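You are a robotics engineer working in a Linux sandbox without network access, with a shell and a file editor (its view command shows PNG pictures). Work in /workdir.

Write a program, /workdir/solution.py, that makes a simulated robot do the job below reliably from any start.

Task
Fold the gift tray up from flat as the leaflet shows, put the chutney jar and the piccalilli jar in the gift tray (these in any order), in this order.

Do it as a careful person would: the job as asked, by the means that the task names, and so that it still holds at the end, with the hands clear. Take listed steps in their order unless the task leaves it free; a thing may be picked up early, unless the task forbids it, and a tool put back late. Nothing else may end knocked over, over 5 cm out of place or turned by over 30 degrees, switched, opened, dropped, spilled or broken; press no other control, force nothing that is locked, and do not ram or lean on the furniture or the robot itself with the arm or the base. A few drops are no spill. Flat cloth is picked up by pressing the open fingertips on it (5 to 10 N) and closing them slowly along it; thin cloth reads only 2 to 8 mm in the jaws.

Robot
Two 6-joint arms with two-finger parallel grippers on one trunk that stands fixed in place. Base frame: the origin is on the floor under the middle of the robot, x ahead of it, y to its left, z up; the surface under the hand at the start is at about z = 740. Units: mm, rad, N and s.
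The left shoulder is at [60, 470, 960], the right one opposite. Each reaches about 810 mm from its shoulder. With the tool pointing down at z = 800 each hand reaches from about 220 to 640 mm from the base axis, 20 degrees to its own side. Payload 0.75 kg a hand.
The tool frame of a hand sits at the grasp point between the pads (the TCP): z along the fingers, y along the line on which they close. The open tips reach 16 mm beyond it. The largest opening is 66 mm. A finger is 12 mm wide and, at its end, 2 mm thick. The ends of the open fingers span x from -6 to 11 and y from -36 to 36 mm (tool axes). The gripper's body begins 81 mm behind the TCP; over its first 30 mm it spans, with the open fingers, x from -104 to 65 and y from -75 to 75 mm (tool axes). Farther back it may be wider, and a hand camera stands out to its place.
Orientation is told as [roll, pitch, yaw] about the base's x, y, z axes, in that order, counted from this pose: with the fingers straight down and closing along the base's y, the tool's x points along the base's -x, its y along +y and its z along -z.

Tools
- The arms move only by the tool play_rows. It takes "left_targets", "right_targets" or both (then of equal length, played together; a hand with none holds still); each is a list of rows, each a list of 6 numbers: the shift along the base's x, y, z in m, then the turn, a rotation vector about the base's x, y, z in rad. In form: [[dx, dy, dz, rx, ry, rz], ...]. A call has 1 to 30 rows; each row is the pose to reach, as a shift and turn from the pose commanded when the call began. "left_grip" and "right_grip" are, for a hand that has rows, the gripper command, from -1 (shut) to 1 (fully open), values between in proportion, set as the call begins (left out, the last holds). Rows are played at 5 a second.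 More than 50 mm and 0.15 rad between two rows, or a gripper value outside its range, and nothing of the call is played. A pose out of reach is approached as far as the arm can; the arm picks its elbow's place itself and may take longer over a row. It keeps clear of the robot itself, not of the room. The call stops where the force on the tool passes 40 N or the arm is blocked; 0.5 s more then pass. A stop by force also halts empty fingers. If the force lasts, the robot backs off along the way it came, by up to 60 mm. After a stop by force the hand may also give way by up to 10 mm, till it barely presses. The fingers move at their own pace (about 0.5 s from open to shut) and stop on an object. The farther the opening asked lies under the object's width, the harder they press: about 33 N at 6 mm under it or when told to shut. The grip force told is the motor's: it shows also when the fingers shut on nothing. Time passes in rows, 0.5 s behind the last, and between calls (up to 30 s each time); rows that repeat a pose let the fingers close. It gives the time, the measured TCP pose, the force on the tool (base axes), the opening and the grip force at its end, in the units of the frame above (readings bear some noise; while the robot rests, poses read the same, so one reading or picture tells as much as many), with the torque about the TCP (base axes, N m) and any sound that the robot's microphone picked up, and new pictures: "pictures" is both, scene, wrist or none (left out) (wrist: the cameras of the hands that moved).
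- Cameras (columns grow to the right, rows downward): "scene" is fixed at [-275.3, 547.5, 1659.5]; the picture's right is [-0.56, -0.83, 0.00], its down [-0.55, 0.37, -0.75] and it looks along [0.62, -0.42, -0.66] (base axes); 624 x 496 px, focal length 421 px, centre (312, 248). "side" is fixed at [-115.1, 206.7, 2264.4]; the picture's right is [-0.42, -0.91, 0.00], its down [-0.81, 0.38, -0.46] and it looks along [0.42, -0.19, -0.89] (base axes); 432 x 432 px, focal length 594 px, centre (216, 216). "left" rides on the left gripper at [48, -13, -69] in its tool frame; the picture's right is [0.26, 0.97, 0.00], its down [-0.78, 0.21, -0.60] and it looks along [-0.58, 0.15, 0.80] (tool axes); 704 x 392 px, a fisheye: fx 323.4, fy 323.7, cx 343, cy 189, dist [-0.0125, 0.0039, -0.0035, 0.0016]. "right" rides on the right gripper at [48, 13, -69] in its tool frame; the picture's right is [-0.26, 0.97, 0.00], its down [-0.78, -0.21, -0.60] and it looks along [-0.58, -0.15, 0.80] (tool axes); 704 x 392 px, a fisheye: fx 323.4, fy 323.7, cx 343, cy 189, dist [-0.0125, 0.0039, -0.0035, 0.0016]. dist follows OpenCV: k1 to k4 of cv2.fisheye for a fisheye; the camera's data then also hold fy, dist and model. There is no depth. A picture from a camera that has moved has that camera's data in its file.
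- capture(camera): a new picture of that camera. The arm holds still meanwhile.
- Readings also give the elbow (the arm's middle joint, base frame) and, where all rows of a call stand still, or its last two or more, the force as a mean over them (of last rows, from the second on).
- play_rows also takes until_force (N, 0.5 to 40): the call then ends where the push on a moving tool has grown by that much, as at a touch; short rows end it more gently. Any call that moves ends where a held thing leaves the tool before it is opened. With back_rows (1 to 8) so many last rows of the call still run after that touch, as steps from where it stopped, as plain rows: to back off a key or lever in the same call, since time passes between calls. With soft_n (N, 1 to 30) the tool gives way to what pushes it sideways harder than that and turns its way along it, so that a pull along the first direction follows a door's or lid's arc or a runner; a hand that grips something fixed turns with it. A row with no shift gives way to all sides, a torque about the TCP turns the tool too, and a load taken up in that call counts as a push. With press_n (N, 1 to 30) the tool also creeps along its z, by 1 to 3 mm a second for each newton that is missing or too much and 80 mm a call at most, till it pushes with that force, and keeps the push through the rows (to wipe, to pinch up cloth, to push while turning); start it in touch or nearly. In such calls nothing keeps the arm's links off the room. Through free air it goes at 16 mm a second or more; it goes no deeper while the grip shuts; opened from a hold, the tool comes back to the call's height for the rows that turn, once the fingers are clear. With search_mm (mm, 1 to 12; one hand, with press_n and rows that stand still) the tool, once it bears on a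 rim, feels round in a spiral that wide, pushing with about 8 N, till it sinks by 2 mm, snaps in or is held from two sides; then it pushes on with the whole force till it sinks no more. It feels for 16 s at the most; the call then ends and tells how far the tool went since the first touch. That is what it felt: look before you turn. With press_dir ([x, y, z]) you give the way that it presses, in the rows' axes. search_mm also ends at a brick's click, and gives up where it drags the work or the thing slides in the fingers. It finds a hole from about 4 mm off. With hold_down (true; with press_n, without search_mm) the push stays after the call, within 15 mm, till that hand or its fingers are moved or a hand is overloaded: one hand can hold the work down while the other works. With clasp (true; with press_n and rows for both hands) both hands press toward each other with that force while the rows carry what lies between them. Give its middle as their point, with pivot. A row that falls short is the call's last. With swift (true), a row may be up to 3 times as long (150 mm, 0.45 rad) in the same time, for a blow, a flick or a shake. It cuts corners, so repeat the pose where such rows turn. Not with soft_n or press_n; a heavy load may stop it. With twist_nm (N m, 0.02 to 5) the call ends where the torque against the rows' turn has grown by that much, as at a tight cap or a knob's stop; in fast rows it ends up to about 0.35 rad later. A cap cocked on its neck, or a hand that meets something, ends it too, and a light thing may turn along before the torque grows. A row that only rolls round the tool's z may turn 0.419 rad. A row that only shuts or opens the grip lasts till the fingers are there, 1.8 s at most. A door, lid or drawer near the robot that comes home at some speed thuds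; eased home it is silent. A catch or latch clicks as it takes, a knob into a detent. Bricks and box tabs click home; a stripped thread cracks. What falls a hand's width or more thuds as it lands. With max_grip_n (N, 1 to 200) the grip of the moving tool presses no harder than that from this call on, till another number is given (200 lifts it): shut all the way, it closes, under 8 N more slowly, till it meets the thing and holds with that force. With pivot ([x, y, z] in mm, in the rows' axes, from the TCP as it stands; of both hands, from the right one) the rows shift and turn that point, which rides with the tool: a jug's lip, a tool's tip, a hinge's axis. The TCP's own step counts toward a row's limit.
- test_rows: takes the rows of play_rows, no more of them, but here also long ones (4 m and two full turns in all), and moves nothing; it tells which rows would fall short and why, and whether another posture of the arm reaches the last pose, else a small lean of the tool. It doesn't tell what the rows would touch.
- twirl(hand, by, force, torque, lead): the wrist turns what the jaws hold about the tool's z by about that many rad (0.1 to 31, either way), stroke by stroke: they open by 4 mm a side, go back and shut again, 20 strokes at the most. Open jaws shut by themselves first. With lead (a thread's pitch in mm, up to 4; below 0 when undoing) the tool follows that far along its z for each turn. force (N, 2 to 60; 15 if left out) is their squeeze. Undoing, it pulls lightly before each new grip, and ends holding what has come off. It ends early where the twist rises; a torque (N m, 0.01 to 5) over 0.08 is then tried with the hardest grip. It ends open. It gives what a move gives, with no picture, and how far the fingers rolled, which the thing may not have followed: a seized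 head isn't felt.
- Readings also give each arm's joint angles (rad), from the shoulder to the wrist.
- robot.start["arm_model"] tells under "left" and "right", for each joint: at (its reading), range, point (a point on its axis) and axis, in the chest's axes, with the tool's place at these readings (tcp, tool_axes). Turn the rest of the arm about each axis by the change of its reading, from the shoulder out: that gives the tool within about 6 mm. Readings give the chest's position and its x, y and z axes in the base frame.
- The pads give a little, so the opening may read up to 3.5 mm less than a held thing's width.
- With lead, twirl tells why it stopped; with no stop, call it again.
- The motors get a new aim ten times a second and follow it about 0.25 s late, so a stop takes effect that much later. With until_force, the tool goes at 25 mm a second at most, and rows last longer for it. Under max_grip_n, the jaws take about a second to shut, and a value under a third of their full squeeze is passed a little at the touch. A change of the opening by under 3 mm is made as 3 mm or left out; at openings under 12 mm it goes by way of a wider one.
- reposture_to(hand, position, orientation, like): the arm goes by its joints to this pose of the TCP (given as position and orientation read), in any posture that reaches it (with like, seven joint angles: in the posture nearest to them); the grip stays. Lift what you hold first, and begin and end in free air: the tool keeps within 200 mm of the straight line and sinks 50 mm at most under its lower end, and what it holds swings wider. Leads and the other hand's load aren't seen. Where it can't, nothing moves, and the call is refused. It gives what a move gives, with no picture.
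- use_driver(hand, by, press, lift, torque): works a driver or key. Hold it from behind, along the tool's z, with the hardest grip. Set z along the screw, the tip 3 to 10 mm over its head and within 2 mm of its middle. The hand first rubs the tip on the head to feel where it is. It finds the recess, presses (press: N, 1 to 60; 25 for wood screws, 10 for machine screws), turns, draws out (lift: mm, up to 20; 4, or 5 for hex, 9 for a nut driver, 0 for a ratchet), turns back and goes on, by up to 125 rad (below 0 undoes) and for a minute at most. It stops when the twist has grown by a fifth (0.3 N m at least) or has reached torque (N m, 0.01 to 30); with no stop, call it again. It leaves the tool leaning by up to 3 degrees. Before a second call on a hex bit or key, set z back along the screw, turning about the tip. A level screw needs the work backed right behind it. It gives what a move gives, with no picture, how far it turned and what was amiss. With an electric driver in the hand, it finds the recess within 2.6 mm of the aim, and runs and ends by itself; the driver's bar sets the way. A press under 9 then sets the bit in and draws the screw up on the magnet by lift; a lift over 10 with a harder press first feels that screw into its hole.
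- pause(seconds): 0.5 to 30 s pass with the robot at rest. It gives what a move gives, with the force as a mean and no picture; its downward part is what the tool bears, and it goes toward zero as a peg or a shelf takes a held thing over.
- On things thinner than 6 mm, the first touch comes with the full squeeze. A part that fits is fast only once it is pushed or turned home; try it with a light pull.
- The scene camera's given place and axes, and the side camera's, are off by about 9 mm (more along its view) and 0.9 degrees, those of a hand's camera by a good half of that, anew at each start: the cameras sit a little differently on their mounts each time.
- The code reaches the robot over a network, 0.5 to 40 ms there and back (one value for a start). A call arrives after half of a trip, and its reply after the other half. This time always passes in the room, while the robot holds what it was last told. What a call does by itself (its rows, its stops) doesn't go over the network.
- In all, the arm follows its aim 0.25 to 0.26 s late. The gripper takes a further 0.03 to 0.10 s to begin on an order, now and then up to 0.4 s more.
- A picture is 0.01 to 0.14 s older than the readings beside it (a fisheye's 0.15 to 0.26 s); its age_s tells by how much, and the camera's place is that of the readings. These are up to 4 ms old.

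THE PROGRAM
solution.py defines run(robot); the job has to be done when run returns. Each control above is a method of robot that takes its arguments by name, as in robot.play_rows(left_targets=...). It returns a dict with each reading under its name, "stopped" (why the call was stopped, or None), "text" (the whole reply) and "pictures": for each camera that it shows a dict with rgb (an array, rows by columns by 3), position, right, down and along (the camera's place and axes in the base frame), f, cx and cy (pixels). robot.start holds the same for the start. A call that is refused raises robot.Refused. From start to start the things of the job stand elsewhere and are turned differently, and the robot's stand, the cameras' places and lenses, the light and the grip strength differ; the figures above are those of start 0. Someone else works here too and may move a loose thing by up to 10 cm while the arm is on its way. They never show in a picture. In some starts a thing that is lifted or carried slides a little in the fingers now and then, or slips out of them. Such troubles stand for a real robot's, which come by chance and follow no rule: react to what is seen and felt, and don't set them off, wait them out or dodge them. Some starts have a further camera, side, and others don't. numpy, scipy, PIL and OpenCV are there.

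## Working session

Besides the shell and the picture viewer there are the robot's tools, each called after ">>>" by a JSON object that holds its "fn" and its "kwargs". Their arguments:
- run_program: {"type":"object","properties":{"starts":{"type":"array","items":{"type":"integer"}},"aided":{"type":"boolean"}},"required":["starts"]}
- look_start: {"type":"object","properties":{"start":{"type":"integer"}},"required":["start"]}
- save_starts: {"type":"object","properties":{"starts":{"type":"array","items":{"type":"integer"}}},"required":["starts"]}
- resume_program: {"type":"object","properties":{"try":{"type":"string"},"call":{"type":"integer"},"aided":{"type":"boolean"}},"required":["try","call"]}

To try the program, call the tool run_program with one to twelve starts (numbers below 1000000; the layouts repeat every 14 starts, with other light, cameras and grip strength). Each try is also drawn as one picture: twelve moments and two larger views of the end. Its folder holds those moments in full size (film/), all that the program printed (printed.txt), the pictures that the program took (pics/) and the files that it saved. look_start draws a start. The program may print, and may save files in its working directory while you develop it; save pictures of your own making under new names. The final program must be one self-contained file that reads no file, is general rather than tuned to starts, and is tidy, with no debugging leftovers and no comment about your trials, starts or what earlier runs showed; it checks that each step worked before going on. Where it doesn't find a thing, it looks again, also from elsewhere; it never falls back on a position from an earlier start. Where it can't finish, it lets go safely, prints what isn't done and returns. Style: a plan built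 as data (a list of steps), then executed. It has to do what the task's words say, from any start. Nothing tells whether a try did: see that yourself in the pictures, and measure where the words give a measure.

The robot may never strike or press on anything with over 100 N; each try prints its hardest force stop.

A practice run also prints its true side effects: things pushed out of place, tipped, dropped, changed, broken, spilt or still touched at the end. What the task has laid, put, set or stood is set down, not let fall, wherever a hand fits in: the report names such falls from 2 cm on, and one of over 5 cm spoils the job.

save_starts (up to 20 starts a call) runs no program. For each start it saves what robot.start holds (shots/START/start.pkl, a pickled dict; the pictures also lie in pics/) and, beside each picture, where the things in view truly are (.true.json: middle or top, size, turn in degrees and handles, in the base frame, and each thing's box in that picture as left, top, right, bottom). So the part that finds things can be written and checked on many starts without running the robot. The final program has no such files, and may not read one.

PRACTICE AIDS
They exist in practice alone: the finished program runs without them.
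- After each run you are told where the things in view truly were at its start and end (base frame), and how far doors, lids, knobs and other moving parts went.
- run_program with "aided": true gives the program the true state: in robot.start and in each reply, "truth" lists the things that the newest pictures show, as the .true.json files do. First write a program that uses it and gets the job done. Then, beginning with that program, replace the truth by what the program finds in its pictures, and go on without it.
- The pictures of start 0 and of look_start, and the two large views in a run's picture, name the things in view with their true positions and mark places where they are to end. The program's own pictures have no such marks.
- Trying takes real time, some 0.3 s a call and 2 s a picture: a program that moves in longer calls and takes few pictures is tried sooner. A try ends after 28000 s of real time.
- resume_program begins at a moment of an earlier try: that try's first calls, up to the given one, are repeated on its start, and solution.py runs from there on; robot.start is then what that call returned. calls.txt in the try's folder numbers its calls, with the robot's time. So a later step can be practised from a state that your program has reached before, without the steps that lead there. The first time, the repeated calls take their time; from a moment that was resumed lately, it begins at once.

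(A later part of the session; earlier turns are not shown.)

View /workdir/view/a.png

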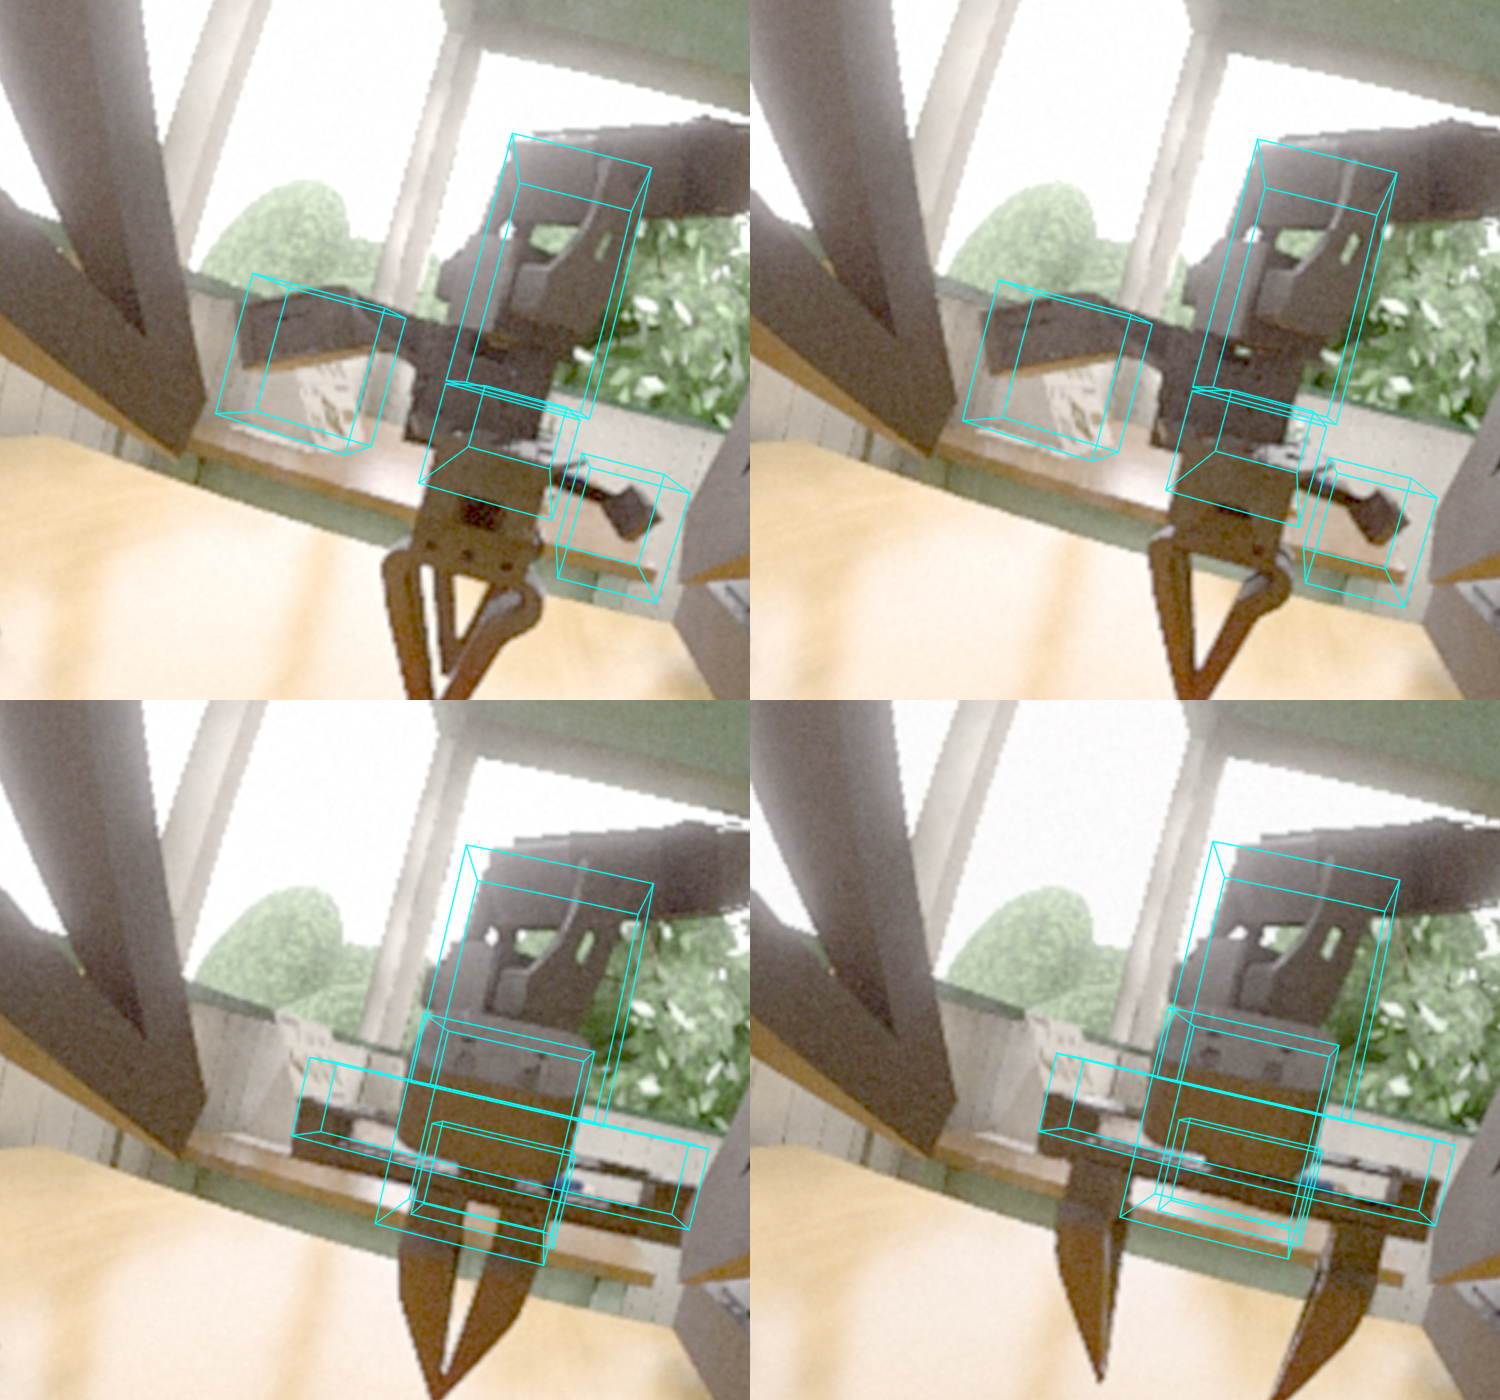

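```bash
cd /workdir && ls -la . src exp tools && wc -l src/*.py exp/d3.py
```

```text
.:
total 116
drwxr-xr-x 11 agent agent  4096 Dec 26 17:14 .
drwxr-xr-x 22 root  root   4096 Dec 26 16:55 ..
drwxr-xr-x  2 agent agent  4096 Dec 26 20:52 __pycache__
drwxr-xr-x  2 agent agent  4096 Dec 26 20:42 exp
drwxr-xr-x  2 agent agent  4096 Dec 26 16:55 pics
drwxr-xr-x 54 agent agent  4096 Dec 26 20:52 runs
drwxr-xr-x 16 agent agent  4096 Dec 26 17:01 shots
-rw-r--r--  1 agent agent 58002 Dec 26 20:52 solution.py
drwxr-xr-x  2 agent agent  4096 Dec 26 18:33 src
drwxr-xr-x  3 agent agent  4096 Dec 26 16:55 start0
drwxr-xr-x  2 agent agent  4096 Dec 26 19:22 tools
drwxr-xr-x  2 agent agent  4096 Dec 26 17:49 view

exp:
total 116
drwxr-xr-x  2 agent agent  4096 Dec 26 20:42 .
drwxr-xr-x 11 agent agent  4096 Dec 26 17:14 ..
-rw-r--r--  1 agent agent  6326 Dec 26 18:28 d1.py
-rw-r--r--  1 agent agent  7113 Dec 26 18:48 d2.py
-rw-r--r--  1 agent agent 12535 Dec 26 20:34 d3.py
-rw-r--r--  1 agent agent  1113 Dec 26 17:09 e1.py
-rw-r--r--  1 agent agent   608 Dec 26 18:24 e10.py
-rw-r--r--  1 agent agent   759 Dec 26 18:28 e11.py
-rw-r--r--  1 agent agent   764 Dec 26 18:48 e12.py
-rw-r--r--  1 agent agent  3546 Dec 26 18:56 e13.py
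-rw-r--r--  1 agent agent   710 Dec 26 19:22 e14.py
-rw-r--r--  1 agent agent   349 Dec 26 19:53 e15.py
-rw-r--r--  1 agent agent   281 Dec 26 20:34 e16.py
-rw-r--r--  1 agent agent  1356 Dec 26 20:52 e17.py
-rw-r--r--  1 agent agent  1056 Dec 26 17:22 e2.py
-rw-r--r--  1 agent agent  1621 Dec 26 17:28 e3.py
-rw-r--r--  1 agent agent   852 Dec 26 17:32 e4.py
-rw-r--r--  1 agent agent  1092 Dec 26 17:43 e5.py
-rw-r--r--  1 agent agent  1287 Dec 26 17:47 e6.py
-rw-r--r--  1 agent agent  2036 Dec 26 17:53 e7.py
-rw-r--r--  1 agent agent  2070 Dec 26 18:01 e8.py
-rw-r--r--  1 agent agent  2367 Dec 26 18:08 e9.py
-rw-r--r--  1 agent agent  5482 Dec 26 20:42 state.py

src:
total 68
drwxr-xr-x  2 agent agent  4096 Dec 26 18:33 .
drwxr-xr-x 11 agent agent  4096 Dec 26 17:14 ..
-rw-r--r--  1 agent agent  2080 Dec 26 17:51 a_math.py
-rw-r--r--  1 agent agent 16580 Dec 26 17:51 b_vision.py
-rw-r--r--  1 agent agent  3505 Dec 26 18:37 c_kin.py
-rw-r--r--  1 agent agent  8281 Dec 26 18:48 d_rig.py
-rw-r--r--  1 agent agent  2612 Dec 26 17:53 e_job.py
-rw-r--r--  1 agent agent  5571 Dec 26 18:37 lab.py
-rw-r--r--  1 agent agent  7603 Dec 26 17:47 xlib.py

tools:
total 84
drwxr-xr-x  2 agent agent 4096 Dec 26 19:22 .
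drwxr-xr-x 11 agent agent 4096 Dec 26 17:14 ..
-rw-r--r--  1 agent agent 1361 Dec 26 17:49 cal1.py
-rw-r--r--  1 agent agent 1007 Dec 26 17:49 cal2.py
-rw-r--r--  1 agent agent 1498 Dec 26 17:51 cal3.py
-rw-r--r--  1 agent agent 1932 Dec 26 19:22 dry.py
-rw-r--r--  1 agent agent 1472 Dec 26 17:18 dv.py
-rw-r--r--  1 agent agent  812 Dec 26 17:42 fr.py
-rw-r--r--  1 agent agent  959 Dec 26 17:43 fr2.py
-rw-r--r--  1 agent agent  744 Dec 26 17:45 fr3.py
-rw-r--r--  1 agent agent  899 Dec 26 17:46 fr4.py
-rw-r--r--  1 agent agent 1354 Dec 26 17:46 fr5.py
-rw-r--r--  1 agent agent  718 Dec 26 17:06 kin.py
-rw-r--r--  1 agent agent 2232 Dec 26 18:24 ld.py
-rwxr-xr-x  1 agent agent  185 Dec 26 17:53 mk.sh
-rw-r--r--  1 agent agent  691 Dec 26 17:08 mont.py
-rwxr-xr-x  1 agent agent  314 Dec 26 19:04 o.sh
-rw-r--r--  1 agent agent  825 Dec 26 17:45 plot.py
-rw-r--r--  1 agent agent  389 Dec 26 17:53 st.py
-rw-r--r--  1 agent agent 1009 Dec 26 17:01 summ.py
-rw-r--r--  1 agent agent 1039 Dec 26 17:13 vt.py
   85 src/a_math.py
  334 src/b_vision.py
   70 src/c_kin.py
  180 src/d_rig.py
   54 src/e_job.py
   83 src/lab.py
  131 src/xlib.py
  152 exp/d3.py
 1089 total
```

```bash
cd /workdir && cat src/a_math.py src/b_vision.py
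```

```text
import cv2
import numpy as np
from scipy.ndimage import map_coordinates
from scipy.optimize import least_squares
from scipy.spatial.transform import Rotation

# ----------------------------------------------------------------------------
# Poses. Lengths are in mm. A pose is a 4 x 4 matrix. The "hand frame" sits at
# the TCP: y is the line on which the jaws close, z points back along the
# fingers, and it equals the base axes when the orientation reads [0, 0, 0].
# ----------------------------------------------------------------------------

HANDS = ("left", "right")
SIDE = {"left": 1, "right": -1}
OTHER = {"left": "right", "right": "left"}
TABLE = 740.0


def vec(*numbers):
    return np.array(numbers, float)


def unit(v):
    return v / (np.linalg.norm(v, axis=-1, keepdims=True) + 1e-12)


def turn(rotvec):
    return cv2.Rodrigues(np.array(rotvec, float))[0]


def rotvec(matrix):
    return Rotation.from_matrix(matrix).as_rotvec()


def about_x(degrees):
    return turn([np.radians(degrees), 0, 0])


def about_y(degrees):
    return turn([0, np.radians(degrees), 0])


def about_z(degrees):
    return turn([0, 0, np.radians(degrees)])


def pose(position=(0, 0, 0), rotation=np.eye(3)):
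    matrix = np.eye(4)
    matrix[:3, :3] = rotation
    matrix[:3, 3] = position
    return matrix


def inverse(matrix):
    return pose(-matrix[:3, :3].T @ matrix[:3, 3], matrix[:3, :3].T)


def carry(matrix, points):
    return np.asarray(points, float) @ matrix[:3, :3].T + matrix[:3, 3]


def nudge(six):
    return pose(six[:3], turn(six[3:6]))


def unnudge(matrix):
    return np.concatenate([matrix[:3, 3], rotvec(matrix[:3, :3])])


def shifted(matrix, *shift):
    return pose(matrix[:3, 3] + shift, matrix[:3, :3])


def heading(matrix):
    return np.degrees(np.arctan2(matrix[1, 0], matrix[0, 0]))


def wrap(degrees, period=360.0):
    return (degrees + period / 2) % period - period / 2


def read_pose(reply, hand):
    rotation = Rotation.from_euler("xyz", reply[hand + "_orientation"]).as_matrix()
    return pose(reply[hand + "_position"], rotation)


# ----------------------------------------------------------------------------
# Pictures
# ----------------------------------------------------------------------------


class View:
    """A picture with its lens, and its pose as the robot gives it."""

    def __init__(self, picture):
        self.rgb = np.asarray(picture["rgb"]).astype(np.float32)
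        self.red = self.rgb[..., 0]
        self.pale = (self.rgb[..., 1] + 1) / (self.red + 2)  # low on the red card
        self.focal = vec(picture["f"], picture.get("fy", picture["f"]))
        self.centre = vec(picture["cx"], picture["cy"])
        self.dist = picture["dist"] if picture.get("model") == "fisheye" else None
        axes = np.array([picture[k] for k in ("right", "down", "along")], float).T
        self.pose = pose(picture["position"], Rotation.from_matrix(axes).as_matrix())
        self.usable = np.ones(self.red.shape, np.uint8)

    def _bent(self, angle):
        k, a = self.dist, angle * angle
        return angle * (1 + a * (k[0] + a * (k[1] + a * (k[2] + a * k[3]))))

    def project(self, points):
        """Pixels of points given in the camera's axes."""
        if self.dist is None:
            depth = np.maximum(points[..., 2:], 1.0)
            return self.centre + self.focal * points[..., :2] / depth
        radius = np.hypot(points[..., 0], points[..., 1]) + 1e-9
        angle = np.minimum(np.arctan2(radius, points[..., 2]), 1.5)
        return self.centre + self.focal * points[..., :2] * (self._bent(angle) / radius)[..., None]

    def rays(self, pixels):
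        """Unit directions, in the camera's axes, of pixels."""
        flat = (np.asarray(pixels, float) - self.centre) / self.focal
        if self.dist is None:
            return unit(np.concatenate([flat, np.ones_like(flat[..., :1])], -1))
        radius = np.linalg.norm(flat, axis=-1, keepdims=True) + 1e-9
        angle = radius.copy()
        for _ in range(4):
            angle += radius - self._bent(angle)
        return np.concatenate([flat / radius * np.sin(angle), np.cos(angle)], -1)

    @staticmethod
    def sample(image, pixels, order=1):
        return map_coordinates(image, [pixels[..., 1], pixels[..., 0]], order=order, cval=0)

    def cover(self, points, margin):
        """Marks the convex body with these corners (camera's axes) as hiding the scene."""
        steps = np.linspace(0, 1, 5)[:, None, None, None]
        dense = (points[:, None] * steps + points[None] * (1 - steps)).reshape(-1, 3)
        dense = dense[dense[:, 2] > 5]
        if len(dense) > 2:
            hull = cv2.convexHull(np.clip(self.project(dense), -3000, 3000).astype(np.int32))
            cv2.fillConvexPoly(self.usable, hull, 0)
            cv2.polylines(self.usable, [hull], True, 0, 2 * margin)


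def find_steps(view, image, pixels, normals, reach, accept):
    """Looks along each normal for the best step up in `image`.

    accept(inner, outer) gets the pixels on both sides of each candidate.
    Returns the places of the steps, and which of them were found.
    """
    offsets = np.arange(-reach - 3, reach + 3.01, 0.5)
    line = pixels[:, None] + normals[:, None] * offsets[None, :, None]
    values = view.sample(image, line)
    rise = values[:, 8:-4] - values[:, 4:-8]
    rise = rise * accept(line[:, 2:-10], line[:, 10:-2])
    best = np.argmax(rise * (1 - 0.4 * np.abs(offsets[6:-6]) / reach), axis=1)
    rows = np.arange(len(pixels))
    window = values[rows[:, None], best[:, None] + np.arange(3, 10)]
    slope = np.maximum(np.diff(window, axis=1), 0) ** 2 + 1e-12
    place = offsets[best + 6] + slope @ np.linspace(-1.25, 1.25, 6) / slope.sum(1)
    return pixels + normals * place[:, None], rise[rows, best] > 0


def fit_edges(predict, values, prior, spread, found, normals, scale):
    """Robust least squares: moves the predicted pixels onto the found edges."""
    values = values.copy()
    for _ in range(4):
        here = predict(values)
        miss = ((here - found) * normals).sum(1)
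        slopes = np.stack([((predict(values + 1e-3 * step) - here) * normals).sum(1) * 1e3
                           for step in np.diag(spread)], 1)
        weight = 1 / (1 + (miss / scale) ** 2) / (2 * scale) ** 2
        normal = slopes.T @ (slopes * weight[:, None]) + np.eye(len(values))
        values -= spread * np.linalg.solve(normal, slopes.T @ (miss * weight) + (values - prior) / spread)
    miss = ((predict(values) - found) * normals).sum(1)
    return values, miss, np.linalg.inv(normal) * np.outer(spread, spread)


# ----------------------------------------------------------------------------
# The gripper, in the hand frame. A finger's y counts from its pad outward.
# ----------------------------------------------------------------------------

TIP_NEAR, TIP_FAR = vec(-7.9, 0, -16), vec(1.8, 0, -16)
FINGER_EDGES = [(vec(-7.9, 1.95, -16), vec(-17.6, 22.4, 31.7), 12),
                (TIP_NEAR, TIP_FAR, 6),
                (TIP_FAR, vec(19, 4.7, 31.7), 12)]
FINGER_BLADE = np.array([TIP_NEAR, TIP_FAR, (-7.9, 2, -16), (1.8, 2, -16),
                         (-19, 5, 38), (-19, 25, 38), (27, 7, 55), (27, 28, 55)], float)
FINGER_HEEL = np.array([(x, y, z) for y in (5.5, 28)
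                        for x, z in ((-19, 34), (-29, 42), (-31, 50), (-26, 58), (27, 58))], float)


def on_finger(points, side, opening):
    return (points + vec(0, opening / 2, 0)) * vec(1, side, 1)


def calibrate_mount(view, mount, opening):
    """The pose of a hand camera in the hand frame, from its view of the open fingers."""
    points, along, inside = [], [], []
    for side in (1, -1):
        for start, end, count in FINGER_EDGES:
            for share in np.linspace(0.15, 0.8, count):
                points.append(on_finger(start + share * (end - start), side, opening))
                along.append(unit(end - start) * vec(1, side, 1))
                inside.append(on_finger(vec(-1, 5, 5), side, opening))
    points, along, inside = np.array(points), np.array(along), np.array(inside)

    def seen(values, what):
        return view.project(carry(inverse(mount @ nudge(values)), what))

    def dark_to_bright(inner, outer):
        low, high = view.sample(view.red, inner), view.sample(view.red, outer)
        return (low < 110) & (high > low + 45)

    values, spread = np.zeros(6), vec(7, 7, 7, 0.006, 0.006, 0.006)
    for reach in (45, 30, 16, 8, 4, 3):
        pixels = seen(values, points)
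        normals = unit(seen(values, points + along) - pixels)[:, ::-1] * vec(1, -1)
        normals *= np.sign(((pixels - seen(values, inside)) * normals).sum(1))[:, None]
        found, good = find_steps(view, view.red, pixels, normals, reach, dark_to_bright)
        if good.sum() < 30:
            return None
        values, miss, _ = fit_edges(lambda v: seen(v, points[good]), values, np.zeros(6), spread,
                                    found[good], normals[good], max(0.3, reach / 6))
    return mount @ nudge(values) if (np.abs(miss) < 0.7).sum() >= 50 else None


# ----------------------------------------------------------------------------
# The card. Its frame: origin on the table under the middle of the floor, x
# along the long walls, z up. A panel is named by its kind and by the signs of
# the end (x) and the side (y) where it lies.
# ----------------------------------------------------------------------------

CARD = 2.0
WALL_HINGE, WALL_EDGE, EAR_HINGE = 56.0, 108.0, 83.4
END_HINGE, TOP_HINGE, FLAP_HINGE, FLAP_EDGE = 85.7, 137.8, 142.5, 193.1


def build_panels():
    """name: (parent, point on the crease, its axis, outline when flat)."""
    def across(*half):
        return list(half) + [(x, -y) for x, y in reversed(half)]

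    panels = {"floor": (None, None, None, np.array(across((-END_HINGE, WALL_HINGE), (END_HINGE, WALL_HINGE))))}
    for s in (1, -1):
        wall = [(-EAR_HINGE, WALL_HINGE), (-EAR_HINGE, WALL_EDGE), (EAR_HINGE, WALL_EDGE), (EAR_HINGE, WALL_HINGE)]
        panels["wall", s] = ("floor", vec(0, s * WALL_HINGE, 1), vec(s, 0, 0), np.array(wall) * (1, s))
    for e in (1, -1):
        axis = vec(0, -e, 0)
        ear = [(EAR_HINGE, 58.7), (EAR_HINGE, 106.5), (110.4, 104.8), (135.3, 90.7), (135.3, 62), (132, 58.7)]
        for s in (1, -1):
            panels["ear", e, s] = (("wall", s), vec(e * EAR_HINGE, 0, 1), axis, np.array(ear) * (e, s))
        parent = "floor"
        for kind, near, far in (("end", (END_HINGE, 57.1), (TOP_HINGE, 57.1)),
                                ("top", (TOP_HINGE, 53.9), (FLAP_HINGE, 53.7)),
                                ("flap", (FLAP_HINGE, 53.7), (FLAP_EDGE, 50.9))):
            panels[kind, e] = (parent, vec(e * near[0], 0, 1), axis, np.array(across(near, far)) * (e, 1))
            parent = (kind, e)
    return panels


PANELS = build_panels()
NAMES = list(PANELS)
CREASES = NAMES[1:]
FLAT = dict.fromkeys(CREASES, 0.0)
SLOTS = [np.array([(79.7, 18.3), (79.7, 41.4), (82.9, 41.4), (82.9, 18.3)]) * (e, s)
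         for e in (1, -1) for s in (1, -1)]


def outline_sides(outline):
    """Start, end and outward normal of each side of a convex outline."""
    ends = np.roll(outline, -1, 0)
    normals = unit(ends - outline)[:, ::-1] * (1, -1)
    return outline, ends, normals * np.sign(((outline - outline.mean(0)) * normals).sum(1))[:, None]


def build_edge_points():
    """Points along all edges: panel, place when flat, outward normal, whether on a slot."""
    rows = []
    shapes = [(i, PANELS[name][3], 1) for i, name in enumerate(NAMES)] + [(0, slot, -1) for slot in SLOTS]
    for index, outline, sign in shapes:
        for start, end, normal in zip(*outline_sides(outline)):
            count = int(np.linalg.norm(end - start) / 5.5)
            for share in (np.arange(count) + 1) / (count + 1):
                x, y = start + share * (end - start)
                if not (abs(x) > FLAP_EDGE - 0.1 and 17 < abs(y) < 43):  # not on the tabs
                    rows.append((index, x, y, 1, *(sign * normal), 0, sign < 0))
    rows = np.array(rows, float)
    return rows[:, 0].astype(int), rows[:, 1:4], rows[:, 4:7], rows[:, 7] > 0


EDGE_PANEL, EDGE_POINT, EDGE_NORMAL, EDGE_IN_SLOT = build_edge_points()
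PANEL_SIDES = [outline_sides(PANELS[name][3]) for name in NAMES]


def panel_poses(angles):
    """Where each panel goes from its flat place, for crease angles in degrees."""
    poses = {"floor": np.eye(4)}
    for name in CREASES:
        parent, point, axis, _ = PANELS[name]
        rotation = turn(axis * np.radians(angles[name]))
        poses[name] = poses[parent] @ pose(point - rotation @ point, rotation)
    return poses


def ray_hits(poses, rays):
    """Distance along each ray (from the origin) to each panel; inf where it misses."""
    depths = np.full((len(rays), len(NAMES)), np.inf)
    for index, (starts, _, normals) in enumerate(PANEL_SIDES):
        back = inverse(poses[index])
        origin, way = back[:3, 3], rays @ back[:3, :3].T
        depth = (1 - origin[2]) / (way[:, 2] + 1e-12)
        spot = origin[:2] + way[:, :2] * depth[:, None]
        inside = (spot @ normals.T < (starts * normals).sum(1) + 0.01).all(1) & (depth > 0)
        depths[inside, index] = depth[inside]
    return depths


class Fit:
    """The card as matched to one picture: its pose and crease angles, and how well they match."""

    def __init__(self, view, card, angles, free, place_spread, reaches):
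        """free: {crease: spread in degrees}; place_spread: 3 in mm, 3 in degrees (card axes)."""
        self.view, self.first, self.given, self.free = view, card, dict(angles), list(free)
        prior = np.concatenate([np.zeros(6), [angles[name] for name in free]])
        spread = np.concatenate([place_spread[:3], np.radians(place_spread[3:]), list(free.values())])
        values, covariance = prior.copy(), np.diag(spread ** 2)
        self.count, self.share = 0, 0.0
        for reach in reaches:
            panels, points, pixels, normals = self._outline(values, reach)
            found, good = find_steps(view, view.pale, pixels, normals, reach, self._card_to_ground)
            if good.sum() < 12:
                self.count, self.share = 0, 0.0
                break
            values, miss, covariance = fit_edges(
                lambda v: view.project(self._placed(self._poses(v), panels[good], points[good])),
                values, prior, spread, found[good], normals[good], max(0.4, reach / 5))
            self.count = int((np.abs(miss) < 1.2).sum())
            self.share = self.count / len(pixels)
            self.shown = pixels, found[good][np.abs(miss) < 1.2]
        self.card, self.angles = self._state(values)
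        self.covariance = covariance[:6, :6]
        self.place_doubt = float(np.sqrt(np.trace(covariance[:3, :3])))
        self.doubt = dict(zip(self.free, np.sqrt(np.diag(covariance)[6:])))

    def _state(self, values):
        return self.first @ nudge(values), {**self.given, **dict(zip(self.free, values[6:]))}

    def _poses(self, values):
        card, angles = self._state(values)
        return inverse(self.view.pose) @ card @ np.array(list(panel_poses(angles).values()))

    @staticmethod
    def _placed(poses, panels, points):
        return np.einsum("nij,nj->ni", poses[panels, :3, :3], points) + poses[panels, :3, 3]

    def _card_to_ground(self, inner, outer):
        view = self.view
        return ((view.sample(view.pale, inner) < 0.46) & (view.sample(view.pale, outer) > 0.55)
                & (view.sample(view.red, inner) > 45) & (view.sample(view.red, outer) > 75)
                & (view.sample(view.usable, outer, 0) > 0))

    def _outline(self, values, reach):
        """The edge points that should show against the ground, with their pixels and normals."""
        view, poses, panels = self.view, self._poses(values), EDGE_PANEL
        middle = self._placed(poses, panels, EDGE_POINT)
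        facing = -np.sign((poses[panels, :3, 2] * middle).sum(1))
        points = EDGE_POINT + facing[:, None] * vec(0, 0, 0.45 * CARD)
        placed = self._placed(poses, panels, points)
        pixels = view.project(placed)
        along = view.project(self._placed(poses, panels, points + np.cross(EDGE_NORMAL, (0, 0, 1)))) - pixels
        outward = view.project(self._placed(poses, panels, points + EDGE_NORMAL)) - pixels
        normals = unit(along)[:, ::-1] * (1, -1)
        width = (outward * normals).sum(1)
        normals *= np.sign(width)[:, None]
        beyond = ray_hits(poses, view.rays(view.project(middle) + 2.5 * normals))
        beyond[EDGE_IN_SLOT, 0] = np.inf
        within = ray_hits(poses, view.rays(view.project(middle) - 2.0 * normals))
        keep = np.isinf(beyond).all(1) & np.isfinite(within).any(1) & (placed[:, 2] > 10)
        keep &= ~EDGE_IN_SLOT | ((np.abs(width) > 0.9) & (reach <= 6))
        for shift in (-3, 3):
            probe = pixels + shift * normals
            keep &= (view.sample(view.usable, probe, 0) > 0) & (view.sample(view.red, probe) > 45)
        return panels[keep], points[keep], pixels[keep], normals[keep]



def on_table(x, y, degrees):
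    return pose((x, y, TABLE), about_z(degrees))


def laid_flat(card):
    return on_table(card[0, 3], card[1, 3], heading(card))


def search_blank(views):
    """Where the flat blank best matches the red seen on the table: its pose and the match (0 to 1)."""
    cell, corner = 5.0, vec(-100, -600)
    grid = np.stack(np.meshgrid(np.arange(220), np.arange(240)), -1) * cell + corner
    grid = np.concatenate([grid, np.full_like(grid[..., :1], TABLE)], -1)
    votes = np.zeros(grid.shape[:2], np.float32)
    for view in views:
        placed = carry(inverse(view.pose), grid)
        pixels = view.project(placed)
        known = (view.sample(view.usable, pixels, 0) > 0) & (view.sample(view.red, pixels) > 70)
        known &= placed[..., 2] > 0.3 * np.linalg.norm(placed, axis=-1)
        votes += known * np.where(view.sample(view.pale, pixels) < 0.46, 1, -1)
    votes = np.clip(votes, -1, 1)
    best = (0.0, None)
    for degrees in range(0, 180, 3):
        shape = np.zeros((101, 101), np.uint8)
        for _, _, _, outline in PANELS.values():
            cv2.fillConvexPoly(shape, np.rint(outline @ about_z(degrees)[:2, :2].T / cell + 50).astype(np.int32), 1)
        rim = cv2.dilate(shape, np.ones((17, 17))) - shape
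        template = (shape / shape.sum() - rim / rim.sum()).astype(np.float32) / 2
        _, match, _, spot = cv2.minMaxLoc(cv2.matchTemplate(votes, template, cv2.TM_CCORR))
        if match > best[0]:
            best = (match, on_table(*((vec(*spot) + 50) * cell + corner), degrees))
    return best[1], best[0]
```

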